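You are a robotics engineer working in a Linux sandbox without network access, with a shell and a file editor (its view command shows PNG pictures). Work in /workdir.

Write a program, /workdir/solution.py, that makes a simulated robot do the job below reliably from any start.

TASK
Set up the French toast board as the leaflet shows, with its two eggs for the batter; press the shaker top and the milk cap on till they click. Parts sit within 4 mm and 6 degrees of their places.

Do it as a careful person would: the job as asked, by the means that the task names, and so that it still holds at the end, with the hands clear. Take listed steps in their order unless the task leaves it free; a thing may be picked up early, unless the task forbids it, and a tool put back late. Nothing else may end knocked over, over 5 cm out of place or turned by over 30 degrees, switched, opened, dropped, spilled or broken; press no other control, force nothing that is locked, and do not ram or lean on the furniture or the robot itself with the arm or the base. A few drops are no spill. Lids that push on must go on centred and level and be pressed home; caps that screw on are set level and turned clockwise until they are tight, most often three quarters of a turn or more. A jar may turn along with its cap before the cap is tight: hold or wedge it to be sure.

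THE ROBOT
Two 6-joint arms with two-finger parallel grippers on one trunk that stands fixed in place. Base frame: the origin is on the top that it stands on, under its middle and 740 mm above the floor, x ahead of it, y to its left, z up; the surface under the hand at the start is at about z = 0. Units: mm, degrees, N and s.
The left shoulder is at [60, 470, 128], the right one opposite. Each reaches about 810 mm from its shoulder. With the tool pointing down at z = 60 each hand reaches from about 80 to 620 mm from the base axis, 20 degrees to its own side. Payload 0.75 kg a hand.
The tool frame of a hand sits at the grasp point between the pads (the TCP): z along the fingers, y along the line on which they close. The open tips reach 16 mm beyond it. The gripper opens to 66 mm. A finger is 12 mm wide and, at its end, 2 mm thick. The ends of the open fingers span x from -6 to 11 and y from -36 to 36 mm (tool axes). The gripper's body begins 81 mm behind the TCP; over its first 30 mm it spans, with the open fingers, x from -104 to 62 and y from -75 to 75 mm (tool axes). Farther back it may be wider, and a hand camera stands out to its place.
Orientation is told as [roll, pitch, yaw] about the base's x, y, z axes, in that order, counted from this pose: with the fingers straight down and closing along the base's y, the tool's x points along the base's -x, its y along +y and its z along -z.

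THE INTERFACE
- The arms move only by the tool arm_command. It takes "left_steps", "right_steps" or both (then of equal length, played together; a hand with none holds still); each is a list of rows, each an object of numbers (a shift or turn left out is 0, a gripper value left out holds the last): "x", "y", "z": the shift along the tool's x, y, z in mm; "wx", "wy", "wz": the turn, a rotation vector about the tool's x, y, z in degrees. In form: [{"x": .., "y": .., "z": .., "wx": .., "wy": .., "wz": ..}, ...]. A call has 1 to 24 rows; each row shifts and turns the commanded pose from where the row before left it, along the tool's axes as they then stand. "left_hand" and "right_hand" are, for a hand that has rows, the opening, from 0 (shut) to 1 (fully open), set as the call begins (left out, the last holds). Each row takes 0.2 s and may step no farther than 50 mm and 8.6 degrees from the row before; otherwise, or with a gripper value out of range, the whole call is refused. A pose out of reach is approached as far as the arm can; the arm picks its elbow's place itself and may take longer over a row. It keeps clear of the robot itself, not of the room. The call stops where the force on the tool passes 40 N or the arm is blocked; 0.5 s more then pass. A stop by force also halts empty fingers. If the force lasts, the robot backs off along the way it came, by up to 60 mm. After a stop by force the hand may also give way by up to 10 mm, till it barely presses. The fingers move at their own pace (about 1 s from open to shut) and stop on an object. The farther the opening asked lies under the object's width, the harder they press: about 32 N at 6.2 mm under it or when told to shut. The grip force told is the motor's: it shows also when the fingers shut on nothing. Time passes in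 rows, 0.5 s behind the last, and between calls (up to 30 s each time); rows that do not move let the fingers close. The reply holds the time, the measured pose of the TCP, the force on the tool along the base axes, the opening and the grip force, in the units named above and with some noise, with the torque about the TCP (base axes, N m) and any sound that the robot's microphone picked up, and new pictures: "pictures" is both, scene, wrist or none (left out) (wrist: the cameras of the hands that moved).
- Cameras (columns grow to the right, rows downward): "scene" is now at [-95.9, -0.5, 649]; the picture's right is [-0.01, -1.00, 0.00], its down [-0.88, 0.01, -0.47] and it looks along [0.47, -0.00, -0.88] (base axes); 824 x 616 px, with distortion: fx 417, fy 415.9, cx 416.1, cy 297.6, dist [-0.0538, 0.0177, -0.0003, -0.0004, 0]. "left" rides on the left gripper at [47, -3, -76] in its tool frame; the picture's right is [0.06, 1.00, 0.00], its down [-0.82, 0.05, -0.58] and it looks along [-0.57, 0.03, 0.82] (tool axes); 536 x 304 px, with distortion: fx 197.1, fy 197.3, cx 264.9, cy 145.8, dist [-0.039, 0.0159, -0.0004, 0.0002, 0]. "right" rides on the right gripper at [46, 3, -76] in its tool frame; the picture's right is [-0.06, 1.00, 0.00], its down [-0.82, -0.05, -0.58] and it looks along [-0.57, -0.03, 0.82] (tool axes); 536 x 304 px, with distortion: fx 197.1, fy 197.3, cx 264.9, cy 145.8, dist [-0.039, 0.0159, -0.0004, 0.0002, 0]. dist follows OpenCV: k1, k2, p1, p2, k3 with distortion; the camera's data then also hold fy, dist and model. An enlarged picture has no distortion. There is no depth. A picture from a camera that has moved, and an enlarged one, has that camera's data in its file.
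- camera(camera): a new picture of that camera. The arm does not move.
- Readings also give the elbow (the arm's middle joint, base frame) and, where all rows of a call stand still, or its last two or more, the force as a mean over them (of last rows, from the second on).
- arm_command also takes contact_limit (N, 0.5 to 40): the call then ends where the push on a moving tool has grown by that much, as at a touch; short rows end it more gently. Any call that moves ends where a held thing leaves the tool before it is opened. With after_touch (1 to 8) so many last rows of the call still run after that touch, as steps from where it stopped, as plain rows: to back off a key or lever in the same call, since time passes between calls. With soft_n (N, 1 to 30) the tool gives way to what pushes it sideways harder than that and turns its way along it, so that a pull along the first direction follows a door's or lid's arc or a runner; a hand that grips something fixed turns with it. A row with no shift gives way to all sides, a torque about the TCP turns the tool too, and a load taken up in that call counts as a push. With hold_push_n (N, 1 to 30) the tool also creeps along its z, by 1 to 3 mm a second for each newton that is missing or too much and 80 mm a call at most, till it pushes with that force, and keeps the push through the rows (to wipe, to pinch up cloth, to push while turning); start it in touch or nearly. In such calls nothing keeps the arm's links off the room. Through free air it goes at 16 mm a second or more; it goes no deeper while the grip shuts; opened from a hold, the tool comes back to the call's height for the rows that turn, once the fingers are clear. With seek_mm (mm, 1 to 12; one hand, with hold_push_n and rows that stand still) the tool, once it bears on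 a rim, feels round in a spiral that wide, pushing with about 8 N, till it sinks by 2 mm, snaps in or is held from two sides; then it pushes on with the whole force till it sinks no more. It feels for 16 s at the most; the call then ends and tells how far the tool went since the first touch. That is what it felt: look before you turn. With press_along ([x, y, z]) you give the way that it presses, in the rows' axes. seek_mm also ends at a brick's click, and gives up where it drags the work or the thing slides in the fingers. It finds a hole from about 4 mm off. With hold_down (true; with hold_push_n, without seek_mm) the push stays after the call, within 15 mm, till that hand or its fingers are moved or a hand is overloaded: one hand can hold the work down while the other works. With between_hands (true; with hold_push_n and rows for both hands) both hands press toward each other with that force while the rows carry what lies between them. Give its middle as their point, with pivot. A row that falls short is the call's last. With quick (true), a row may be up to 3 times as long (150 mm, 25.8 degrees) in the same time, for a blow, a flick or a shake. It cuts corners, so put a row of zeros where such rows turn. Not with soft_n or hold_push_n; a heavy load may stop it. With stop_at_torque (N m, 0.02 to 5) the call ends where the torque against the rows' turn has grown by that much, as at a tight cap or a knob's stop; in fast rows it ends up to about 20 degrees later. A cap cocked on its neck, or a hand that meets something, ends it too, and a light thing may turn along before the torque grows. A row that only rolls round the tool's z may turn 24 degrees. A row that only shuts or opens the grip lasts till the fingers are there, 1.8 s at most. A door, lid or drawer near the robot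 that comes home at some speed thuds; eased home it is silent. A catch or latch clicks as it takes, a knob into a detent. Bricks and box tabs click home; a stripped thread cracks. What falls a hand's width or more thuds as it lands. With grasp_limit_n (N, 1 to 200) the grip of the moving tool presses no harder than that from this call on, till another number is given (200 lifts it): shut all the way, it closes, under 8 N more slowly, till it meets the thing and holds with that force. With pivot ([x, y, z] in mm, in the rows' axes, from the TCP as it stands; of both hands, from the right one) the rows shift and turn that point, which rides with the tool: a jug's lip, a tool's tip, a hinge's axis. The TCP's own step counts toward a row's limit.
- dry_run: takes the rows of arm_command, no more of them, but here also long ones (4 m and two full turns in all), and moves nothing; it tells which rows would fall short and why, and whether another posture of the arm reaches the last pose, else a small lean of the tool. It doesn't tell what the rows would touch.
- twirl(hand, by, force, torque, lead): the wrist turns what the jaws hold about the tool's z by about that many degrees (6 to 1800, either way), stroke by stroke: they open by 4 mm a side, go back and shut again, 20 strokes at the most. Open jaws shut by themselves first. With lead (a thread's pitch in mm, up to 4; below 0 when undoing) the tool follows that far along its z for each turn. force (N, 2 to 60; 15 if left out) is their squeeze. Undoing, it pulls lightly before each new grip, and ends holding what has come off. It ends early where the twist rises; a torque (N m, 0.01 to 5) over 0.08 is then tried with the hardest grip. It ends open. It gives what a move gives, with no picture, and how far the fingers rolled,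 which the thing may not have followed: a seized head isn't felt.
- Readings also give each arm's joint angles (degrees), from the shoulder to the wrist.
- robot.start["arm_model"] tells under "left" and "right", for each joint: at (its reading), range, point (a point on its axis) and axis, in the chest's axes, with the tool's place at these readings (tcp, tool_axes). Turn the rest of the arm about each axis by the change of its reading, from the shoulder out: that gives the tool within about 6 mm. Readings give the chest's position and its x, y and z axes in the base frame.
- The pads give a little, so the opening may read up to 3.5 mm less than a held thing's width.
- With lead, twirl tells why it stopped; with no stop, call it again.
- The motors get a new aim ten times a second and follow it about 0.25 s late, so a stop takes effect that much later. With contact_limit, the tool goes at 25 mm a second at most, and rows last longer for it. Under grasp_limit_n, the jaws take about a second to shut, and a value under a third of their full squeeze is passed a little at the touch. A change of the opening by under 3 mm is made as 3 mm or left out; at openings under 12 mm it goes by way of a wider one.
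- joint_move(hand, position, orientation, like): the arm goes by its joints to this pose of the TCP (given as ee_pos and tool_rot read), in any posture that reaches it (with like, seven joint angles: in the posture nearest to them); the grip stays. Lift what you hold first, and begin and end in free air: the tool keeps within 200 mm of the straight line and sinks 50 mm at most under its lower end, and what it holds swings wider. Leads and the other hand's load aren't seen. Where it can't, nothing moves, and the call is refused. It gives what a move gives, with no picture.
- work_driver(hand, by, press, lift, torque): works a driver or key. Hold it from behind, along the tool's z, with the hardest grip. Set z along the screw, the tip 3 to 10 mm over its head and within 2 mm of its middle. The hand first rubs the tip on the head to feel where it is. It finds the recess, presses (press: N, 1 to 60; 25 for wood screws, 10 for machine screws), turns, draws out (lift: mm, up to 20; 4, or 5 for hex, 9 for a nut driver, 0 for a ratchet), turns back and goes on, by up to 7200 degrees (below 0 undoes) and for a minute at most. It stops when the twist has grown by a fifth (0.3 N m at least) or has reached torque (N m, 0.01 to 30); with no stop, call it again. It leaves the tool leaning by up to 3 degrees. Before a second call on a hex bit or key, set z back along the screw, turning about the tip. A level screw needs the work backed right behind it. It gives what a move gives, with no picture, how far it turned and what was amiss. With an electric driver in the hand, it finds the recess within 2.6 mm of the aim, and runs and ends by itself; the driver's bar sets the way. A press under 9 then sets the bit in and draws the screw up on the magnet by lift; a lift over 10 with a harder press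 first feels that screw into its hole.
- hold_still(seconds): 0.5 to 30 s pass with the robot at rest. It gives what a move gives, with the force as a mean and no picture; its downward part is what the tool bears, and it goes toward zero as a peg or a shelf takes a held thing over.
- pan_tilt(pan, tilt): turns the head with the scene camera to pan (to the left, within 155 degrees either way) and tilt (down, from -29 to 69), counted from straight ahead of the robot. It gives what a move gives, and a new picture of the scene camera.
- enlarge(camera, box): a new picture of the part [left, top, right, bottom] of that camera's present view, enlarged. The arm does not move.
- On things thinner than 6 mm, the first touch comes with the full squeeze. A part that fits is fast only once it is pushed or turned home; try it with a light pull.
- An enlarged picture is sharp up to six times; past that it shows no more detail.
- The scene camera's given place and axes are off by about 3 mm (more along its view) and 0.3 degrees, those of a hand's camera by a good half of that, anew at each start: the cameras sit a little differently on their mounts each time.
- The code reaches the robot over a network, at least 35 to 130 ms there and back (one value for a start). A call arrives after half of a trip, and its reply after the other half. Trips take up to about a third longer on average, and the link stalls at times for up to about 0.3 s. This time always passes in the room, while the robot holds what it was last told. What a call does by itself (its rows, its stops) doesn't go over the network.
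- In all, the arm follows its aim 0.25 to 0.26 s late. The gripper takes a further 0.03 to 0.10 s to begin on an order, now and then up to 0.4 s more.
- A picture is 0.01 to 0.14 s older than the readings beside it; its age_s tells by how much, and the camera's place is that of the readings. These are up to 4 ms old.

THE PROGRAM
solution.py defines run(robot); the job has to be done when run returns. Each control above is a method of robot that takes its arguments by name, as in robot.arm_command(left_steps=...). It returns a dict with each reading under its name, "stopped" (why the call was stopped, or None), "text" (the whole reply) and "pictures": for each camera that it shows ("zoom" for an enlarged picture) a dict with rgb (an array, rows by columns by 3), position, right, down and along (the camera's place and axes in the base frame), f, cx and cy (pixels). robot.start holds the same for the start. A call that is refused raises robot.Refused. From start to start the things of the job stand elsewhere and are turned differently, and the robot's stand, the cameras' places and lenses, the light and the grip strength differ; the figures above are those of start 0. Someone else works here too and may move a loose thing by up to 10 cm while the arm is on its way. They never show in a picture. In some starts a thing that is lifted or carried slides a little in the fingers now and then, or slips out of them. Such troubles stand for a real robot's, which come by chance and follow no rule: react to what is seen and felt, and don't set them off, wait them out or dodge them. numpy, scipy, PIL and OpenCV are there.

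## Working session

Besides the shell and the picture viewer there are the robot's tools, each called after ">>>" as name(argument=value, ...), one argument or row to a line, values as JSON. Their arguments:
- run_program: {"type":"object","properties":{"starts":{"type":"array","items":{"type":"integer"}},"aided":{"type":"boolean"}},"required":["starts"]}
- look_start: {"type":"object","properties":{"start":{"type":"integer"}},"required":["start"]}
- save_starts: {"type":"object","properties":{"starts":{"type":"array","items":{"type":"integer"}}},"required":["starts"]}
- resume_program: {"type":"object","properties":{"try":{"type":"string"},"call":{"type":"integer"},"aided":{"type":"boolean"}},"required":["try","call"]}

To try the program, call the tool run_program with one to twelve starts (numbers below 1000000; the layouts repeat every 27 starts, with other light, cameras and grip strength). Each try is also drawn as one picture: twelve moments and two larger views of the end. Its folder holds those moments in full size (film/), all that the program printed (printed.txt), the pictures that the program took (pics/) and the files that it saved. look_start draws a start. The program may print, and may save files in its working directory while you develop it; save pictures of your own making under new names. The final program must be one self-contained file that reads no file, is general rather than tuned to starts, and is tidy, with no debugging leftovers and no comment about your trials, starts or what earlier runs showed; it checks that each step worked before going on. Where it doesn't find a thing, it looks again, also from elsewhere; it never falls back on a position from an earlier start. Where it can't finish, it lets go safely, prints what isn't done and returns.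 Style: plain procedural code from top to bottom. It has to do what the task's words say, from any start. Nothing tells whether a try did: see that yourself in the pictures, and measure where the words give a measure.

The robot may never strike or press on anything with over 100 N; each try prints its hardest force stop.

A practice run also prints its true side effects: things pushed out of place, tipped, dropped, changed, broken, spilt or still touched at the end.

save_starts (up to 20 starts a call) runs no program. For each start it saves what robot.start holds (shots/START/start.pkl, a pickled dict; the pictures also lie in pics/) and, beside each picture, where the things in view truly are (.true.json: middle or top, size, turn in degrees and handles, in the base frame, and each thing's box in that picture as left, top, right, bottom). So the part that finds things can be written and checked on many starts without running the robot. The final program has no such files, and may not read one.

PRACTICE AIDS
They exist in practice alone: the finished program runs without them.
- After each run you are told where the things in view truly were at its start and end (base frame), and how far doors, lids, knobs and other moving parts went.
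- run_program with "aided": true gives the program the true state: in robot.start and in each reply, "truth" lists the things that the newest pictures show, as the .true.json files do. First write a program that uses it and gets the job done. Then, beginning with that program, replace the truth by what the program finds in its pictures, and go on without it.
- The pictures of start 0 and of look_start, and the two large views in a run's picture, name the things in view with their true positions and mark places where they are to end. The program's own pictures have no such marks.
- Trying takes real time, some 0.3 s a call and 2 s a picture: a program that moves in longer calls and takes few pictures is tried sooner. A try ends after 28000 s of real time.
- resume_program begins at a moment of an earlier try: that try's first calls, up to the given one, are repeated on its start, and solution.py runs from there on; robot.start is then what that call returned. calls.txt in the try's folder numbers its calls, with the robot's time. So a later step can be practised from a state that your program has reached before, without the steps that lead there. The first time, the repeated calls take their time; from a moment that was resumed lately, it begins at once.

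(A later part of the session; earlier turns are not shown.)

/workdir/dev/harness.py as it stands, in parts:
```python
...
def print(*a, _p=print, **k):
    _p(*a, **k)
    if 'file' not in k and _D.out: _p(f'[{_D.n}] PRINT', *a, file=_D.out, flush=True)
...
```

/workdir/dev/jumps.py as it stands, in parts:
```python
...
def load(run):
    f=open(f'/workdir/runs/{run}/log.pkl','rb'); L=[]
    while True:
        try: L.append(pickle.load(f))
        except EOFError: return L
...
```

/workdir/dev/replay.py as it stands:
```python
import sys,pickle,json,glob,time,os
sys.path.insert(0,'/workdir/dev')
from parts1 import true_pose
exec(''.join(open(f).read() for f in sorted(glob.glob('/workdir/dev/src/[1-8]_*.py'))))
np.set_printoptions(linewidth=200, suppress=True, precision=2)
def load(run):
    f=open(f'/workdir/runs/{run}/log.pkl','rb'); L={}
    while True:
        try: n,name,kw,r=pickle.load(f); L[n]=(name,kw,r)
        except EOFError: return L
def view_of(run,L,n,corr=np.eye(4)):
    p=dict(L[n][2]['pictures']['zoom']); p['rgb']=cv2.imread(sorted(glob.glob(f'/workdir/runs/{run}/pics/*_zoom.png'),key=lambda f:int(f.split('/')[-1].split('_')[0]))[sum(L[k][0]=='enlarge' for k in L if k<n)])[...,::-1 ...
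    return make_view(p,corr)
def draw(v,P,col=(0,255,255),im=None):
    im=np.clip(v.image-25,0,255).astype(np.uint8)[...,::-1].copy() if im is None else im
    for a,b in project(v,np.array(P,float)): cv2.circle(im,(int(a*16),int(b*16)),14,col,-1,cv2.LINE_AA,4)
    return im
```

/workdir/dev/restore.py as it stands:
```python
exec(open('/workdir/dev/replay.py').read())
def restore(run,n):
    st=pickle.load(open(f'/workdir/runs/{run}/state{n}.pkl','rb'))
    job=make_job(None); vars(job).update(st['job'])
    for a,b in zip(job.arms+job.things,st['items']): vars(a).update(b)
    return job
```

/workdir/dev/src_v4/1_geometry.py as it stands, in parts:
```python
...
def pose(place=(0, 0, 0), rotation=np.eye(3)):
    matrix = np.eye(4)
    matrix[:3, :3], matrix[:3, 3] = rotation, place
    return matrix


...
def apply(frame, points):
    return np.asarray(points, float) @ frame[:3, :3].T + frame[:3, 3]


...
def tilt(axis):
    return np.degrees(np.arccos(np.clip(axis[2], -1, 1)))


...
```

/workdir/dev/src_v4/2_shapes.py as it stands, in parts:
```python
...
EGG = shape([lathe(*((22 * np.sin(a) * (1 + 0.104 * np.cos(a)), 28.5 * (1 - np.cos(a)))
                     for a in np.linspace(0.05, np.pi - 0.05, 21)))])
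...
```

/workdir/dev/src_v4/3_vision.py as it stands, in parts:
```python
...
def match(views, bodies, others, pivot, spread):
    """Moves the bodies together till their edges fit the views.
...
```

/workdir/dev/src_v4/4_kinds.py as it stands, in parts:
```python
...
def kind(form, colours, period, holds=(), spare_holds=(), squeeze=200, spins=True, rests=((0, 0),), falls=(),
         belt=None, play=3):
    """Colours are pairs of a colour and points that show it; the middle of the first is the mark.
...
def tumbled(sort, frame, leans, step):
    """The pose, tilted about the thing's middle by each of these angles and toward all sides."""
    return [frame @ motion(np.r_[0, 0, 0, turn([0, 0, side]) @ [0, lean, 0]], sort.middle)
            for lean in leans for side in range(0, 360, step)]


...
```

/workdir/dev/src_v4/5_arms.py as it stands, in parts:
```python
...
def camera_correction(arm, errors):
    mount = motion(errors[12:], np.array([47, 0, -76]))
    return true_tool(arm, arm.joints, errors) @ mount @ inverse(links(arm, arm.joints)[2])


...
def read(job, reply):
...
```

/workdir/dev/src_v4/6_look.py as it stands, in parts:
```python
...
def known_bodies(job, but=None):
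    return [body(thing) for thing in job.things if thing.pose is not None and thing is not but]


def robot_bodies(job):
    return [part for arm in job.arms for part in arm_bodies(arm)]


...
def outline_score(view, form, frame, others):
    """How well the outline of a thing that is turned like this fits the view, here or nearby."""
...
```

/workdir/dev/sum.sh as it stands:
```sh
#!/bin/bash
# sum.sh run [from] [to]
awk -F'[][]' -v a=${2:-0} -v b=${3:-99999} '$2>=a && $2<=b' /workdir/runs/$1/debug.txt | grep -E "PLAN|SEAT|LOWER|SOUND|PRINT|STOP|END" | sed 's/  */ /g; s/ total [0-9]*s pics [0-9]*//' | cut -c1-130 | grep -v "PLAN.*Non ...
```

>>> run_program(
  starts=[74,155,182,178,169,166],
  aided=true,
)

```text
start 74: the program ran to its end; ended at 850 s after 712 calls; force stops 0; side effects: none; picture: runs/032_start74/film.png
truly, at the start (base frame, mm): station board middle [310.0, -93.0, 36.0], turned 0.0 degrees; dipping tub middle [473.0, 303.0, 42.0], turned -89.0 degrees; dipping tub middle [494.0, -431.0, 42.0], turned -98.0 degrees; white egg middle [359.0, 346.0, 32.0], turned -89.0 degrees; white egg middle [361.0, 256.0, 32.0], turned -89.0 degrees; small milk bottle middle [386.0, -347.0, 59.0], turned -98.0 degrees; square cinnamon shaker middle [376.0, -421.0, 44.0], turned -98.0 degrees; vanilla bottle middle [367.0, -488.0, 49.0], turned -98.0 degrees; beating fork middle [281.0, 300.0, 18.0], turned -179.0 degrees; milk bottle cap middle [173.0, -332.0, 6.0], turned 2.0 degrees; shaker top middle [79.0, -336.0, 8.0], turned 46.0 degrees; milk and spice tray middle [407.0, -419.0, 6.0], turned -98.0 degrees; french toast board leaflet middle [630.0, -60.0, 133.0], turned -90.0 degrees; egg tray middle [385.0, 301.0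, 8.0], turned -89.0 degrees
truly, at the end (base frame, mm): station board middle [310.0, -93.0, 36.0], turned 0.0 degrees; dipping tub middle [406.0, -49.0, 54.0], turned -179.0 degrees; dipping tub middle [216.0, -48.0, 54.0], turned 0.0 degrees; white egg middle [146.0, -161.0, 44.0], turned -105.0 degrees; white egg middle [211.0, -161.0, 44.0], turned -105.0 degrees; small milk bottle middle [288.0, -162.0, 71.0], turned 0.0 degrees; square cinnamon shaker middle [364.0, -161.0, 56.0], turned -90.0 degrees; vanilla bottle middle [427.0, -162.0, 61.0], turned 0.0 degrees; beating fork middle [481.0, -160.0, 118.0], turned 0.0 degrees; milk bottle cap middle [288.0, -162.0, 123.0], turned 27.0 degrees; shaker top middle [364.0, -161.0, 91.0], turned -89.0 degrees; yellow napkin middle [136.0, 699.0, 24.0], its own corners [[103.0, 729.0, 1.0], [124.0, 581.0, 5.0], [165.0, 725.0, 59.0], [144.0, 823.0, -11.0]], 22% lying open; milk and spice tray middle [406.0, -419.0, 6.0], turned -98.0 degrees; egg tray middle [385.0, 301.0, 8.0], turned -89.0 degrees
The board is set up.

start 155: the program ran to its end; ended at 843 s after 707 calls; force stops 0; side effects: none; picture: runs/032_start155/film.png
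truly, at the start (base frame, mm): station board middle [310.0, -93.0, 36.0], turned 0.0 degrees; dipping tub middle [473.0, 303.0, 42.0], turned -89.0 degrees; dipping tub middle [494.0, -431.0, 42.0], turned -98.0 degrees; white egg middle [359.0, 346.0, 32.0], turned -89.0 degrees; white egg middle [361.0, 256.0, 32.0], turned -89.0 degrees; small milk bottle middle [386.0, -347.0, 59.0], turned -98.0 degrees; square cinnamon shaker middle [376.0, -421.0, 44.0], turned -98.0 degrees; vanilla bottle middle [367.0, -488.0, 49.0], turned -98.0 degrees; beating fork middle [281.0, 300.0, 18.0], turned -179.0 degrees; milk bottle cap middle [173.0, -332.0, 6.0], turned 2.0 degrees; shaker top middle [79.0, -336.0, 8.0], turned 46.0 degrees; yellow napkin middle [136.0, 699.0, 24.0], its own corners [[103.0, 729.0, 1.0], [124.0, 581.0, 5.0], [165.0, 725.0, 59.0], [144.0, 823.0, -11.0]], 22% lying open; egg tray middle [385.0, 301.0, 8.0], turned -89.0 degrees; milk and spice tray middle [407.0, -419.0, 6.0], turned -98.0 degrees; french toast board leaflet middle [630.0, -60.0, 133.0], turned -90.0 degrees
truly, at the end (base frame, mm): station board middle [310.0, -93.0, 36.0], turned 0.0 degrees; dipping tub middle [404.0, -49.0, 54.0], turned 178.0 degrees; dipping tub middle [215.0, -48.0, 54.0], turned 0.0 degrees; white egg middle [145.0, -160.0, 44.0], turned -106.0 degrees; white egg middle [210.0, -161.0, 44.0], turned -118.0 degrees; small milk bottle middle [287.0, -161.0, 71.0], turned 0.0 degrees; square cinnamon shaker middle [364.0, -161.0, 56.0], turned -91.0 degrees; vanilla bottle middle [427.0, -161.0, 61.0], turned 0.0 degrees; beating fork middle [482.0, -162.0, 118.0], turned -1.0 degrees; milk bottle cap middle [287.0, -161.0, 123.0], turned 31.0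 degrees; shaker top middle [364.0, -161.0, 91.0], turned -89.0 degrees; yellow napkin middle [136.0, 699.0, 24.0], its own corners [[103.0, 729.0, 1.0], [124.0, 581.0, 5.0], [165.0, 725.0, 59.0], [144.0, 823.0, -11.0]], 22% lying open; milk and spice tray middle [406.0, -419.0, 6.0], turned -98.0 degrees; egg tray middle [386.0, 301.0, 8.0], turned -89.0 degrees
The board is set up.

start 182: the program ran to its end; ended at 814 s after 700 calls; force stops 0; side effects: none; picture: runs/032_start182/film.png
truly, at the start (base frame, mm): station board middle [310.0, -93.0, 36.0], turned 0.0 degrees; dipping tub middle [473.0, 303.0, 42.0], turned -89.0 degrees; dipping tub middle [494.0, -431.0, 42.0], turned -98.0 degrees; white egg middle [359.0, 346.0, 32.0], turned -89.0 degrees; white egg middle [361.0, 256.0, 32.0], turned -89.0 degrees; small milk bottle middle [386.0, -347.0, 59.0], turned -98.0 degrees; square cinnamon shaker middle [376.0, -421.0, 44.0], turned -98.0 degrees; vanilla bottle middle [367.0, -488.0, 49.0], turned -98.0 degrees; beating fork middle [281.0, 300.0, 18.0], turned -179.0 degrees; milk bottle cap middle [173.0, -332.0, 6.0], turned 2.0 degrees; shaker top middle [79.0, -336.0, 8.0], turned 46.0 degrees; milk and spice tray middle [407.0, -419.0, 6.0], turned -98.0 degrees; egg tray middle [385.0, 301.0, 8.0], turned -89.0 degrees; french toast board leaflet middle [630.0, -60.0, 133.0], turned -90.0 degrees
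truly, at the end (base frame, mm): station board middle [310.0, -93.0, 36.0], turned 0.0 degrees; dipping tub middle [406.0, -49.0, 54.0], turned -180.0 degrees; dipping tub middle [215.0, -48.0, 54.0], turned 0.0 degrees; white egg middle [146.0, -161.0, 44.0], turned -107.0 degrees; white egg middle [209.0, -162.0, 44.0], turned -104.0 degrees; small milk bottle middle [287.0, -161.0, 71.0], turned 0.0 degrees; square cinnamon shaker middle [363.0, -161.0, 56.0], turned -90.0 degrees; vanilla bottle middle [427.0, -162.0, 61.0], turned 0.0 degrees; beating fork middle [482.0, -160.0, 118.0], turned -1.0 degrees; milk bottle cap middle [287.0, -161.0, 123.0], turned 31.0 degrees; shaker top middle [363.0, -161.0, 91.0], turned -89.0 degrees; yellow napkin middle [136.0, 699.0, 24.0], its own corners [[103.0, 729.0, 1.0], [124.0, 581.0, 5.0], [165.0, 725.0, 59.0], [144.0, 823.0, -11.0]], 22% lying open; milk and spice tray middle [407.0, -419.0, 6.0], turned -98.0 degrees; egg tray middle [385.0, 301.0, 8.0], turned -89.0 degrees
The board is set up.

start 178: the program ran to its end; ended at 808 s after 706 calls; force stops 0; side effects: none; picture: runs/032_start178/film.png
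truly, at the start (base frame, mm): station board middle [284.0, 84.0, 36.0], turned -15.0 degrees; dipping tub middle [441.0, 453.0, 42.0], turned -99.0 degrees; dipping tub middle [453.0, -245.0, 42.0], turned -90.0 degrees; white egg middle [336.0, 515.0, 32.0], turned -99.0 degrees; white egg middle [322.0, 426.0, 32.0], turned -99.0 degrees; small milk bottle middle [335.0, -177.0, 59.0], turned -90.0 degrees; square cinnamon shaker middle [335.0, -251.0, 44.0], turned -90.0 degrees; vanilla bottle middle [335.0, -319.0, 49.0], turned -90.0 degrees; beating fork middle [251.0, 482.0, 18.0], turned 171.0 degrees; milk bottle cap middle [110.0, -278.0, 6.0], turned -152.0 degrees; shaker top middle [240.0, -171.0, 12.0], turned -165.0 degrees; milk and spice tray middle [365.0, -245.0, 6.0], turned -90.0 degrees; french toast board leaflet middle [636.0, 106.0, 133.0], turned -90.0 degrees; egg tray middle [354.0, 466.0, 8.0], turned -99.0 degrees
truly, at the end (base frame, mm): station board middle [284.0, 84.0, 36.0], turned -15.0 degrees; dipping tub middle [203.0, 153.0, 54.0], turned 166.0 degrees; dipping tub middle [388.0, 102.0, 54.0], turned 164.0 degrees; white egg middle [107.0, 62.0, 44.0], turned 171.0 degrees; white egg middle [168.0, 45.0, 44.0], turned -173.0 degrees; small milk bottle middle [245.0, 25.0, 71.0], turned -16.0 degrees; square cinnamon shaker middle [317.0, 5.0, 56.0], turned -106.0 degrees; vanilla bottle middle [380.0, -13.0, 61.0], turned -17.0 degrees; beating fork middle [431.0, -28.0, 118.0], turned 165.0 degrees; milk bottle cap middle [245.0, 25.0, 123.0], turned 163.0 degrees; shaker top middle [317.0, 5.0, 91.0], turned 179.0 degrees; egg tray middle [354.0, 466.0, 8.0], turned -99.0 degrees; milk and spice tray middle [365.0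, -245.0, 6.0], turned -90.0 degrees
The board is set up.

start 169: the program ran to its end; ended at 1092 s after 935 calls; force stops 0; side effects: none; picture: runs/032_start169/film.png
truly, at the start (base frame, mm): station board middle [282.0, 6.0, 36.0], turned -4.0 degrees; dipping tub middle [470.0, 355.0, 42.0], turned -87.0 degrees; dipping tub middle [460.0, -376.0, 42.0], turned -92.0 degrees; white egg middle [355.0, 394.0, 32.0], turned -87.0 degrees; white egg middle [360.0, 304.0, 32.0], turned -87.0 degrees; small milk bottle middle [344.0, -305.0, 59.0], turned -92.0 degrees; square cinnamon shaker middle [341.0, -378.0, 44.0], turned -92.0 degrees; vanilla bottle middle [340.0, -446.0, 49.0], turned -92.0 degrees; beating fork middle [279.0, 345.0, 18.0], turned -177.0 degrees; milk bottle cap middle [268.0, -345.0, 10.0], turned 164.0 degrees; shaker top middle [157.0, -293.0, 8.0], turned -158.0 degrees; french toast board leaflet middle [628.0, -2.0, 133.0], turned -88.0 degrees; milk and spice tray middle [372.0, -373.0, 6.0], turned -92.0 degrees; egg tray middle [383.0, 350.0, 8.0], turned -87.0 degrees
truly, at the end (base frame, mm): station board middle [282.0, 6.0, 36.0], turned -4.0 degrees; dipping tub middle [380.0, 44.0, 54.0], turned 177.0 degrees; dipping tub middle [189.0, 57.0, 54.0], turned -2.0 degrees; white egg middle [113.0, -52.0, 44.0], turned 113.0 degrees; white egg middle [178.0, -57.0, 44.0], turned -150.0 degrees; small milk bottle middle [256.0, -61.0, 71.0], turned -3.0 degrees; square cinnamon shaker middle [331.0, -65.0, 56.0], turned -94.0 degrees; vanilla bottle middle [395.0, -69.0, 61.0], turned -3.0 degrees; beating fork middle [449.0, -74.0, 118.0], turned -4.0 degrees; milk bottle cap middle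 [256.0, -61.0, 123.0], turned 175.0 degrees; shaker top middle [331.0, -65.0, 91.0], turned -176.0 degrees; yellow napkin middle [136.0, 749.0, 24.0], its own corners [[103.0, 779.0, 1.0], [124.0, 631.0, 5.0], [165.0, 775.0, 59.0], [144.0, 873.0, -11.0]], 22% lying open; milk and spice tray middle [372.0, -373.0, 6.0], turned -92.0 degrees; egg tray middle [382.0, 350.0, 8.0], turned -87.0 degrees
Setback: the left hand has lost its hold
Setback: the fingers haven't closed on the egg alone
Setback: the fingers haven't closed on the egg alone
Setback: the fingers haven't closed on the egg alone
Setback: the egg is not where it was
The board is set up.

start 166: the program ran to its end; ended at 747 s after 675 calls; force stops 0; side effects: none; picture: runs/032_start166/film.png
truly, at the start (base frame, mm): station board middle [292.0, 91.0, 36.0], turned -9.0 degrees; dipping tub middle [455.0, 440.0, 42.0], turned -98.0 degrees; dipping tub middle [503.0, -273.0, 42.0], turned -96.0 degrees; white egg middle [350.0, 500.0, 32.0], turned -98.0 degrees; white egg middle [337.0, 411.0, 32.0], turned -98.0 degrees; small milk bottle middle [393.0, -194.0, 59.0], turned -96.0 degrees; square cinnamon shaker middle [385.0, -267.0, 44.0], turned -96.0 degrees; vanilla bottle middle [378.0, -335.0, 49.0], turned -96.0 degrees; beating fork middle [265.0, 467.0, 18.0], turned 172.0 degrees; milk bottle cap middle [142.0, -165.0, 6.0], turned -35.0 degrees; shaker top middle [113.0, -253.0, 8.0], turned -142.0 degrees; milk and spice tray middle [416.0, -264.0, 6.0], turned -96.0 degrees; egg tray middle [368.0, 452.0, 8.0], turned -98.0 degrees; french toast board leaflet middle [630.0, 90.0, 133.0], turned -90.0 degrees
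truly, at the end (base frame, mm): station board middle [292.0, 91.0, 36.0], turned -9.0 degrees; dipping tub middle [206.0, 150.0, 54.0], turned 173.0 degrees; dipping tub middle [393.0, 122.0, 54.0], turned -8.0 degrees; white egg middle [119.0, 49.0, 44.0], turned 163.0 degrees; white egg middle [184.0, 40.0, 44.0], turned -136.0 degrees; small milk bottle middle [260.0, 27.0, 71.0], turned -9.0 degrees; square cinnamon shaker middle [335.0, 17.0, 56.0], turned -98.0 degrees; vanilla bottle middle [398.0, 7.0, 61.0], turned -9.0 degrees; beating fork middle [454.0, -2.0, 118.0], turned 171.0 degrees; milk bottle cap middle [260.0, 27.0, 123.0], turned -12.0 degrees; shaker top middle [335.0, 17.0, 91.0], turned 113.0 degrees; egg tray middle [368.0, 452.0, 8.0], turned -98.0 degrees; yellow napkin middle [136.0, 849.0, 24.0], its own corners [[103.0, 879.0, 1.0], [124.0, 731.0, 5.0], [165.0, 875.0, 59.0], [144.0, 973.0, -11.0]], 22% lying open; milk and spice tray middle [416.0, -264.0, 6.0], turned -96.0 degrees
Setback: the top is not where it was
The board is set up.
```

```bash
cd /workdir/dev; python final.py 032; ./sum.sh 032_start169 150 480; grep -E "fingers \(0|PRINT|fit .* egg" ../runs/032_start169/debug.txt | awk -F'[][]' '$2>=150 && $2<=480' | sed 's/  */ /g' | cut -c1-175 | head -70
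```

```text
032_start155 calls 707 worst 1.4mm yaw 2 tilt 0 []
032_start166 calls 675 worst 2.8mm yaw 2 tilt 0 []
032_start169 calls 935 worst 2.2mm yaw 2 tilt 1 []
032_start178 calls 706 worst 2.5mm yaw 2 tilt 0 []
032_start182 calls 700 worst 1.4mm yaw 1 tilt 0 []
032_start74 calls 712 worst 1.6mm yaw 1 tilt 0 []
[155] LOWER 0.1
[166] SEAT tub [ 1.8 -1.4 -2.2 -0.5 0.1 0.2] True False
[168] PLAN egg left gap 66 tilt 0 q [ 16. 2. 126. -4. 51. -1.] -> [85. 40. 64. -4. 76. 21.] 2.5s
[183] STOPPED stopped in row 11 (left hand): the held thing left the tool; the commanded pose is now the measured one
[183] PRINT Setback: the left hand has lost its hold
[202] PLAN egg left gap 66 tilt 10 q [ 32. 6. 123. -13. 58. -44.] -> [ 81. 28. 89. 13. 46. -44.] 4.3s
[227] PRINT Setback: the fingers haven't closed on the egg alone
[240] PLAN egg left gap 66 tilt 10 q [ 33. 7. 123. -13. 58. -40.] -> [ 82. 27. 90. 12. 44. -39.] 1.6s
[263] PRINT Setback: the fingers haven't closed on the egg alone
[276] PLAN egg left gap 66 tilt 10 q [ 32. 6. 124. -12. 58. 143.] -> [77. 50. 48. 17. 94. 59.] 1.3s
[293] PRINT Setback: the fingers haven't closed on the egg alone
[306] PLAN egg left gap 66 tilt 20 q [ 38. 11. 119. -17. 68. -29.] -> [ 80. 33. 77. 12. 61. -64.] 1.3s
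[328] PRINT Setback: the egg is not where it was
[383] PLAN egg left gap 55.168611931942564 tilt 10 q [ 26. 6. 123. 0. 61. 22.] -> [ 73. 59. 36. 31. 106. -110.] 2.0s
[385] PLAN egg right gap 66 tilt 10 q [85. 20. 99. -8. 61. 86.] -> [ 62. 13. 128. 83. 43. 55.] 1.2s
[387] PLAN egg right gap 66 tilt 10 q [ 87. 17. 103. -9. 60. -91.] -> [ 60. 18. 118. 69. 56. -125.] 1.4s
[389] PLAN egg right gap 66 tilt 10 q [ 85. 19. 100. -8. 63. 102.] -> [ 62. 13. 128. 83. 43. 55.] 1.5s
[391] PLAN egg right gap 66 tilt 10 q [ 87. 21. 96. -8. 65. 104.] -> [ 62. 13. 127. 82. 44. 55.] 1.4s
[422] LOWER 1.2
[432] SEAT egg [ 19.2 0.8 14.4 89.9 -0.2 -155.8] False False
[434] PLAN egg right gap 66 tilt 10 q [87. 19. 99. -8. 63. 96.] -> [ 60. 16. 123. 75. 49. 55.] 1.6s
[470] LOWER -0.5
[172] fit spot egg 1 share 1.00/1.00 n 46 d [ 1.4 -2.9 0.6 -0. 0. -0. ] [354.3 388.5 4.8] yaw -0.2 tilt 0.0 | e-t [-0.7 -5.5 0.8] yaw -87.0 tilt 0 z 4.0
[176] fit spot egg 1 share 1.00/1.00 n 54 d [ 0.1 -0. 0. 0. 0. 0. ] [354.4 388.4 4.8] yaw -0.2 tilt 0.0 | e-t [-0.6 -5.6 0.8] yaw -87.0 tilt 0 z 4.0
[179] fit spot egg 1 share 0.95/0.95 n 74 d [-0. -0.1 0. 0. 0. 0. ] [354.3 388.4 4.8] yaw -0.1 tilt 0.1 | e-t [-0.7 -5.6 0.8] yaw -87.0 tilt 0 z 4.0
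[181] fingers (0, 9) gap 41.3 force 7.0
[183] PRINT Setback: the left hand has lost its hold
[194] fit search egg 2 share 0.77/0.76 n 126 d [ 1. 0.3 -0.8 3. 6.4 8.7] [331. 357.3 5.9] yaw -91.9 tilt 33.6 | e-t [-5.1 -3.9 3.2] yaw -122.0 tilt 111 z -11.0
[194] fit search egg 2 share 0.78/0.49 n 120 d [-0.4 0.6 -0.5 -0.3 -0.1 -0.7] [331.1 357.3 5.5] yaw -91.9 tilt 33.3 | e-t [-4.9 -3.8 2.9] yaw -122.0 tilt 111 z -11.0
[195] fit search egg 2 share 0.26/0.28 n 147 d [-3.3 -1.3 -1.8 0.9 0.3 0.3] [231.2 243.2 13.3] yaw -0.4 tilt 9.4 | e-t [-125. -58.3 8.9] yaw -87.0 tilt 0 z 4.0
[195] fit search egg 2 share 0.33/0.32 n 157 d [-3.3 3.6 -0.5 -1.8 0.4 1.7] [222.3 228.3 59.8] yaw -54.9 tilt 135.2 | e-t [-128.5 -58.3 7.9] yaw -87.0 tilt 0 z 4.0
[200] fit look_closer egg 2 share 0.74/0.73 n 137 d [ 1.1 0.4 -1. 2.5 6.5 8.8] [330.9 357. 6. ] yaw -91.7 tilt 33.3 | e-t [-5.2 -4.1 3.4] yaw -122.0 tilt 111 z -11.0
[200] fit look_closer egg 2 share 0.75/0.73 n 137 d [ 1.1 0.5 -1.1 2.5 6.5 8.7] [330.9 357. 6. ] yaw -91.6 tilt 33.2 | e-t [-5.3 -4.1 3.4] yaw -122.0 tilt 111 z -11.0
[207] fit spot egg 1 share 0.34/0.34 n 46 d [ 1.5 -1.3 0.4 0. -0. -0. ] [332.4 355.6 6.4] yaw -91.6 tilt 33.2 | e-t [-3.7 -5.4 3.8] yaw -122.0 tilt 111 z -11.0
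[210] fit spot egg 2 share 0.73/0.73 n 136 d [ 0.5 0.5 -0.8 0. 0. 0.3] [331.3 357.4 5.2] yaw -91.3 tilt 33.2 | e-t [-4.7 -3.7 2.6] yaw -122.0 tilt 111 z -11.0
[214] fit spot egg 1 share 0.41/0.41 n 55 d [ 0.6 -1.8 0.3 -0. -0. -0. ] [332. 355.6 5.5] yaw -91.3 tilt 33.2 | e-t [-4.1 -5.5 3. ] yaw -122.0 tilt 111 z -11.0
[217] fit spot egg 2 share 0.64/0.64 n 125 d [ 0.5 0.4 -0.8 -0. 0. 0.3] [331.8 357.7 4.4] yaw -91.0 tilt 33.2 | e-t [-4.2 -3.3 1.9] yaw -122.0 tilt 111 z -11.0
[220] fit spot egg 1 share 0.40/0.40 n 75 d [ 1.5 -4.6 1. -0. -0. 0. ] [333.2 353.1 5.4] yaw -91.0 tilt 33.2 | e-t [-2.7 -4.9 3.8] yaw -133.0 tilt 110 z -10.0
[223] fit spot egg 2 share 0.57/0.57 n 113 d [-0.2 -3.3 -0.7 0. -0. -0.2] [331.6 354.4 3.7] yaw -91.2 tilt 33.2 | e-t [-4.5 -3.6 2.1] yaw -133.0 tilt 110 z -10.0
[227] fingers (0, 9) gap 55.9 force 7.4
[227] PRINT Setback: the fingers haven't closed on the egg alone
[235] fit measure egg 2 share 0.72/0.54 n 154 d [ 2.7 0. 3.5 1.7 1.3 -2.6] [325.4 353.9 2.3] yaw -92.5 tilt 33.5 | e-t [-2.8 -3.1 0.7] yaw -137.0 tilt 110 z -10.0
[245] fit spot egg 1 share 0.34/0.34 n 45 d [ 1.5 -2.1 0.3 -0. -0. -0. ] [326.9 351.8 2.7] yaw -92.5 tilt 33.5 | e-t [-1.3 -5.2 1. ] yaw -137.0 tilt 110 z -10.0
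[248] fit spot egg 2 share 0.74/0.74 n 134 d [-0.4 -0.3 0.4 -0. 0.1 0.5] [324.8 353.6 2.7] yaw -92.1 tilt 33.5 | e-t [-3.2 -3.3 1.1] yaw -137.0 tilt 110 z -10.0
[252] fit spot egg 1 share 0.32/0.32 n 54 d [-0.2 -3. 0.7 -0. 0. 0. ] [324.6 350.6 3.4] yaw -92.0 tilt 33.5 | e-t [-3.4 -6.3 1.8] yaw -137.0 tilt 110 z -10.0
[255] fit spot egg 2 share 0.64/0.64 n 120 d [ 0.2 0.1 -0.2 -0. 0. 0.3] [324.9 353.7 2.5] yaw -91.8 tilt 33.5 | e-t [-3.1 -3.2 0.9] yaw -137.0 tilt 110 z -10.0
[258] fit spot egg 1 share 0.49/0.49 n 76 d [ 0.6 -3.8 1. -0. 0. 0.1] [325.5 349.9 3.5] yaw -91.7 tilt 33.5 | e-t [-2.5 -7. 1.9] yaw -137.0 tilt 110 z -10.0
[261] fit spot egg 2 share 0.58/0.58 n 105 d [-0.7 -0.4 0.8 -0. 0. 0. ] [324.2 353.2 3.3] yaw -91.8 tilt 33.5 | e-t [-3.7 -3.7 1.7] yaw -137.0 tilt 110 z -10.0
[263] fingers (0, 9) gap 54.6 force 7.5
[263] PRINT Setback: the fingers haven't closed on the egg alone
[271] fit measure egg 2 share 0.72/0.78 n 147 d [ 0.5 0.1 -0.2 -4.3 10.7 -9. ] [318.7 353.4 1.6] yaw -92.8 tilt 34.3 | e-t [-1.6 -2.6 -0.3] yaw -139.0 tilt 110 z -10.0
[281] fit spot egg 1 share 0.53/0.53 n 48 d [-1.6 -2. 0.2 0. 0. 0. ] [317.1 351.4 1.7] yaw -92.8 tilt 34.3 | e-t [-3.2 -4.6 -0.2] yaw -139.0 tilt 110 z -10.0
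[284] fit spot egg 2 share 0.69/0.69 n 133 d [-0.7 -0.5 0.9 0. 0. 0.1] [318. 352.9 2.5] yaw -92.8 tilt 34.3 | e-t [-2.3 -3.1 0.6] yaw -139.0 tilt 110 z -10.0
[288] fit spot egg 1 share 0.56/0.56 n 56 d [-1.3 -1.6 -0. -0. 0. 0. ] [316.7 351.4 2.4] yaw -92.7 tilt 34.3 | e-t [-3.6 -4.7 0.5] yaw -139.0 tilt 110 z -10.0
[291] fit spot egg 1 share 0.60/0.60 n 73 d [ 0.6 -0.6 2.2 -0. -0. -0. ] [317.2 350.7 4.6] yaw -92.7 tilt 34.3 | e-t [-3. -5.3 2.8] yaw -139.0 tilt 110 z -10.0
[293] fingers (0, 9) gap 54.6 force 7.1
[293] PRINT Setback: the fingers haven't closed on the egg alone
[301] fit measure egg 2 share 0.76/0.52 n 143 d [-2.2 1.7 -1.7 -2.3 -0.1 0. ] [312.1 351. 5.5] yaw -93.4 tilt 36.8 | e-t [-3.8 -4. 2.9] yaw -142.0 tilt 110 z -10.0
[311] fit spot egg 1 share 0.43/0.43 n 44 d [ 0.2 -0.1 -0. -0. -0. -0. ] [312.3 350.9 5.4] yaw -93.4 tilt 36.8 | e-t [-3.6 -4.1 2.8] yaw -142.0 tilt 110 z -10.0
[314] fit spot egg 2 share 0.72/0.72 n 122 d [-0.2 -0.2 0.2 0.1 0. 0.2] [311.8 350.9 5.6] yaw -93.3 tilt 36.9 | e-t [-4. -4.1 3. ] yaw -142.0 tilt 110 z -10.0
[319] fit spot egg 1 share 0.35/0.35 n 53 d [ 1.3 -0.6 -0.1 -0. -0. 0. ] [313.1 350.3 5.6] yaw -93.2 tilt 36.9 | e-t [-2.7 -4.7 3. ] yaw -142.0 tilt 110 z -10.0
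[322] fit spot egg 2 share 0.62/0.62 n 108 d [ 0.3 0.2 -0.4 0. 0. 0.1] [312.1 351.1 5.2] yaw -93.2 tilt 36.9 | e-t [-3.7 -3.9 2.6] yaw -142.0 tilt 110 z -10.0
[325] fit spot egg 1 share 0.32/0.32 n 75 d [ 2.7 -2.9 0.9 -0. 0. 0.1] [314.8 348.1 6.2] yaw -93.1 tilt 36.9 | e-t [-1. -6.8 3.5] yaw -142.0 tilt 110 z -10.0
[328] fit spot egg 2 share 0.43/0.43 n 76 d [ 2.8 -3. 2.5 -0. -0. 0. ] [314.8 348. 7.7] yaw -93.1 tilt 36.9 | e-t [-0.9 -6.9 5.1] yaw -142.0 tilt 110 z -10.0
[328] PRINT Setback: the egg is not where it was
[339] fit search egg 2 share 0.42/0.42 n 142 d [ 1. 0.5 -0. -0. 0. 0. ] [317. 335.5 4. ] yaw 0.0 tilt 0.0 | e-t [-4. -3.5 7. ] yaw -142.0 tilt 110 z -10.0
[339] fit search egg 2 share 0.42/0.42 n 142 d [ 0. -0. -0. -0. 0. -0.] [317.1 335.5 4. ] yaw 0.0 tilt 0.0 | e-t [-3.9 -3.5 7. ] yaw -142.0 tilt 110 z -10.0
[340] fit search egg 2 share 0.27/0.27 n 152 d [ 5.6 -3.7 -0. -0. -0. -0.3] [237.6 244.3 11.3] yaw -0.3 tilt 0.0 | e-t [-83.4 -94.7 14.3] yaw -142.0 tilt 110 z -10.0
[340] fit search egg 2 share 0.28/0.28 n 152 d [ 0.2 -0.2 -0. 0. -0. -0.1] [237.8 244.1 11.3] yaw -0.4 tilt 0.0 | e-t [-83.2 -94.9 14.3] yaw -142.0 tilt 110 z -10.0
[341] fit search egg 2 share 0.29/0.29 n 149 d [-0.9 0.5 0.3 -0. -0. 0.1] [237.1 248.5 4.2] yaw 0.1 tilt 0.0 | e-t [-83.9 -90.5 7.2] yaw -142.0 tilt 110 z -10.0
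[341] fit search egg 2 share 0.30/0.30 n 149 d [-0. -0. 0. -0. -0. -0.] [237.1 248.5 4.3] yaw 0.1 tilt 0.0 | e-t [-83.9 -90.5 7.3] yaw -142.0 tilt 110 z -10.0
[342] fit search egg 2 share 0.15/0.15 n 119 d [ 7.8 2.9 1.2 -0. -0. 0. ] [305.8 403.9 5.2] yaw 0.0 tilt 0.0 | e-t [-15.2 64.9 8.2] yaw -142.0 tilt 110 z -10.0
[343] fit search egg 2 share 0.28/0.28 n 108 d [ 0.8 -2.6 -0.1 -0. 0. 0. ] [226.8 395.4 11.3] yaw 0.0 tilt 0.0 | e-t [-94.2 56.4 14.3] yaw -142.0 tilt 110 z -10.0
[343] fit search egg 2 share 0.29/0.29 n 108 d [ 0.2 0.1 0. 0. 0. -0.1] [227. 395.5 11.3] yaw -0.1 tilt 0.0 | e-t [-94. 56.5 14.3] yaw -142.0 tilt 110 z -10.0
[344] fit search egg 2 share 0.18/0.18 n 123 d [5. 3.8 0.8 0. 0. 0. ] [483. 263.8 4.8] yaw 0.0 tilt 0.0 | e-t [123. -40.2 0.8] yaw -87.0 tilt 0 z 4.0
[345] fit search egg 2 share 0.20/0.20 n 153 d [ 2.6 5.5 -0.1 0. -0. -0.3] [237.6 244.5 11.3] yaw -0.3 tilt 0.0 | e-t [-83.4 -94.5 14.3] yaw -142.0 tilt 110 z -10.0
[346] fit search egg 2 share 0.70/0.41 n 138 d [-1.2 -0.4 -1.4 -0.5 0.7 0.1] [290.6 333.4 39.6] yaw 166.1 tilt 111.6 | e-t [-4.4 -4.8 4.3] yaw -142.0 tilt 110 z -10.0
[346] fit search egg 2 share 0.69/0.55 n 146 d [-1.2 0.9 -0.5 0.3 1.3 0.3] [290.9 333.7 39.1] yaw 165.7 tilt 111.6 | e-t [-4.1 -4.6 3.8] yaw -142.0 tilt 110 z -10.0
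[347] fit search egg 2 share 0.74/0.52 n 136 d [ 0.3 1.4 -1.6 1.3 1.5 1.2] [311.8 351.1 6.2] yaw -93.4 tilt 37.7 | e-t [-4.2 -4.2 3.4] yaw -142.0 tilt 110 z -10.0
[347] fit search egg 2 share 0.72/0.60 n 140 d [-0.5 1.3 -0.7 6.6 1.1 0.9] [311.7 351.2 6. ] yaw -94.0 tilt 37.6 | e-t [-4.1 -4.1 3.1] yaw -142.0 tilt 110 z -10.0
[348] fit search egg 2 share 0.34/0.26 n 164 d [ 2.8 4.3 2. 0.6 -0.3 -0. ] [235. 276.6 36.2] yaw 9.3 tilt 79.3 | e-t [-81.3 -89.5 16.4] yaw -142.0 tilt 110 z -10.0
[348] fit search egg 2 share 0.36/0.29 n 160 d [-0. 2. -1. -1.1 1. 1.7] [233.5 275.3 31.6] yaw 9.5 tilt 74.3 | e-t [-82.4 -90.2 14.2] yaw -142.0 tilt 110 z -10.0
[355] fit look_closer egg 2 share 0.78/0.48 n 137 d [-1.9 0.8 0. -1.6 -0.8 -3.3] [291.7 334.8 37.2] yaw 162.1 tilt 110.8 | e-t [-3.1 -3.8 2.2] yaw -142.0 tilt 110 z -10.0
[355] fit look_closer egg 2 share 0.74/0.52 n 137 d [-1.8 1.1 -0.3 -1.3 -0.8 -2.7] [291.8 334.9 36.9] yaw 161.4 tilt 110.6 | e-t [-3. -3.7 2. ] yaw -142.0 tilt 110 z -10.0
[395] fit spot egg 1 share 1.00/1.00 n 53 d [ 4.5 -1.2 0.5 -0. 0. -0.3] [296.4 333.8 37.4] yaw 161.1 tilt 110.6 | e-t [ 1.6 -4.9 2.6] yaw -142.0 tilt 110 z -10.0
[399] fit spot egg 1 share 1.00/1.00 n 56 d [ 0.1 -0. -0.2 -0. 0. -0.2] [296.4 333.9 37.2] yaw 161.0 tilt 110.7 | e-t [ 1.6 -4.9 2.3] yaw -142.0 tilt 110 z -10.0
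[402] fit spot egg 1 share 1.00/1.00 n 76 d [ 0.4 -0.1 -0.8 -0. 0. -0.1] [296.8 333.8 36.5] yaw 160.9 tilt 110.7 | e-t [ 2. -5. 1.6] yaw -142.0 tilt 110 z -10.0
[404] fingers (0, 9) gap 41.3 force 6.7
[411] fit check_hold egg 2 share 0.82/0.50 n 172 d [ 2.4 -0.4 -0.7 -2.6 2.8 -4.6] [134.4 -55.5 49.6] yaw 176.2 tilt 57.6 | e-t [ 0.8 -2.9 0.6] yaw 140.0 tilt 57 z 26.0
[416] fit check_hold egg 2 share 0.82/0.82 n 167 d [ -0. -0. 0. -4.2 -18.2 -6. ] [137.2 -55.9 49.7] yaw 176.3 tilt 60.4 | e-t [-0.1 -3.3 -0.5] yaw 138.0 tilt 59 z 25.0
[429] fit measure egg 2 share 1.00/1.00 n 118 d [-4.1 1.9 -0.7 0.2 0.3 0. ] [132.8 -54.6 30.4] yaw 176.9 tilt 59.9 | e-t [-0.4 -3.1 1.5] yaw 143.0 tilt 59 z 5.0
[439] fit spot egg 1 share 1.00/1.00 n 50 d [ 0.2 -0.4 -0.3 0. 0. 0.2] [133. -54.9 30.2] yaw 177.0 tilt 59.9 | e-t [-0.2 -3.5 1.2] yaw 143.0 tilt 59 z 5.0
```

```bash
cd /workdir/dev; ls ../runs/032_start169/state* | tr '\n' ' '; cat > t.py <<'E'
exec(open('restore.py').read())
run='032_start169'; L=load(run)
for n in range(186,211): print(n,L[n][0],L[n][1].get('camera',''),end='; ')
print()
job=restore(run,200); egg=[p for p in job.parts if p.name=='egg' and tilt(p.pose[:3,2])>20][0]; arm=job.arms[0]
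def hv(n):
    read(job,L[n-1][2]); return view_of(run,L,n,camera_correction(arm,arm.errors))
hn=[n for n in range(195,200) if L[n][0]=='enlarge' and L[n][1]['camera']=='left'][0]
for name,mk in (('closer',lambda:[hv(hn),view_of(run,L,200,job.level)]),('spot',lambda:[hv(207),view_of(run,L,210,job.level)])):
    views=mk(); others=known_bodies(job,egg)+robot_bodies(job)
    frames=tumbled(egg.kind,egg.pose,range(20,180,15),20)
    sc=np.array([[outline_score(v,EGG,f,others) for v in views] for f in frames])
    print(name,'now',[round(outline_score(v,EGG,egg.pose,others),2) for v in views])
    for k in np.argsort(-sc.sum(1))[:8]:
        f=match(views,[(EGG,frames[k])],others,apply(frames[k],egg.kind.middle),np.diag([2.5]*3+[6]*3)); P=f.change@frames[k]
        print(sc[k].round(2),frames[k][:3,2].round(2),'->',P[:3,2].round(2),round(f.share,2),[round(outline_score(v,EGG,P,others),2) for v in views])
E
python t.py
```

```text
../runs/032_start169/state116.pkl ../runs/032_start169/state166.pkl ../runs/032_start169/state200.pkl ../runs/032_start169/state238.pkl ../runs/032_start169/state274.pkl ../runs/032_start169/state304.pkl ../runs/032_start169/state355.pkl ../runs/032_start169/state432.pkl ../runs/032_start169/state481.pkl ../runs/032_start169/state528.pkl ../runs/032_start169/state575.pkl ../runs/032_start169/state620.pkl ../runs/032_start169/state655.pkl ../runs/032_start169/state68.pkl ../runs/032_start169/state706.pkl ../runs/032_start169/state754.pkl ../runs/032_start169/state788.pkl ../runs/032_start169/state836.pkl ../runs/032_start169/state900.pkl ../runs/032_start169/state935.pkl 186 arm_command ; 187 hold_still ; 188 enlarge left; 189 joint_move ; 190 joint_move ; 191 enlarge scene; 192 enlarge scene; 193 enlarge scene; 194 enlarge scene; 195 enlarge scene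; 196 joint_move ; 197 hold_still ; 198 enlarge left; 199 joint_move ; 200 enlarge scene; 201 dry_run ; 202 dry_run ; 203 arm_command ; 204 joint_move ; 205 joint_move ; 206 hold_still ; 207 enlarge left; 208 hold_still ; 209 enlarge left; 210 enlarge scene; 
closer now [np.float64(0.43), np.float64(0.9)]
[0.86 0.68] [ 0.88  0.08 -0.46] -> [ 0.92  0.11 -0.38] 0.74 [np.float64(0.84), np.float64(0.89)]
[0.85 0.57] [-0.84 -0.13  0.53] -> [-0.86 -0.11  0.51] 0.48 [np.float64(0.83), np.float64(0.6)]
[0.77 0.54] [ 0.74  0.22 -0.64] -> [ 0.8   0.19 -0.57] 0.47 [np.float64(0.79), np.float64(0.58)]
[0.78 0.52] [-0.94  0.02  0.33] -> [-0.93  0.02  0.37] 0.51 [np.float64(0.77), np.float64(0.53)]
[0.73 0.56] [-0.68 -0.26  0.68] -> [-0.71 -0.26  0.65] 0.38 [np.float64(0.71), np.float64(0.54)]
[0.69 0.57] [ 0.96 -0.06 -0.26] -> [ 0.92  0.09 -0.37] 0.73 [np.float64(0.87), np.float64(0.88)]
[0.76 0.43] [-0.73  0.13  0.67] -> [-0.81  0.1   0.58] 0.5 [np.float64(0.84), np.float64(0.51)]
[0.65 0.54] [ 0.75  0.46 -0.48] -> [ 0.77  0.41 -0.5 ] 0.4 [np.float64(0.64), np.float64(0.58)]
spot now [np.float64(0.44), np.float64(0.89)]
[0.69 0.55] [-0.84 -0.13  0.53] -> [-0.85 -0.11  0.51] 0.47 [np.float64(0.57), np.float64(0.59)]
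[0.69 0.54] [0.99 0.09 0.14] -> [0.99 0.04 0.13] 0.51 [np.float64(0.72), np.float64(0.52)]
[0.71 0.49] [-0.94  0.02  0.33] -> [-0.93 -0.    0.36] 0.43 [np.float64(0.61), np.float64(0.54)]
[0.62 0.56] [ 0.97  0.23 -0.08] -> [ 0.98  0.19 -0.1 ] 0.51 [np.float64(0.75), np.float64(0.58)]
[0.75 0.41] [-0.99 -0.13 -0.07] -> [-0.99 -0.16 -0.04] 0.5 [np.float64(0.77), np.float64(0.35)]
[0.63 0.53] [-0.68 -0.26  0.68] -> [-0.68 -0.27  0.68] 0.41 [np.float64(0.69), np.float64(0.47)]
[0.75 0.41] [-0.73  0.13  0.67] -> [-0.77  0.11  0.63] 0.47 [np.float64(0.71), np.float64(0.45)]
[0.65 0.49] [-0.4  -0.22  0.89] -> [-0.41 -0.21  0.89] 0.53 [np.float64(0.66), np.float64(0.42)]
```

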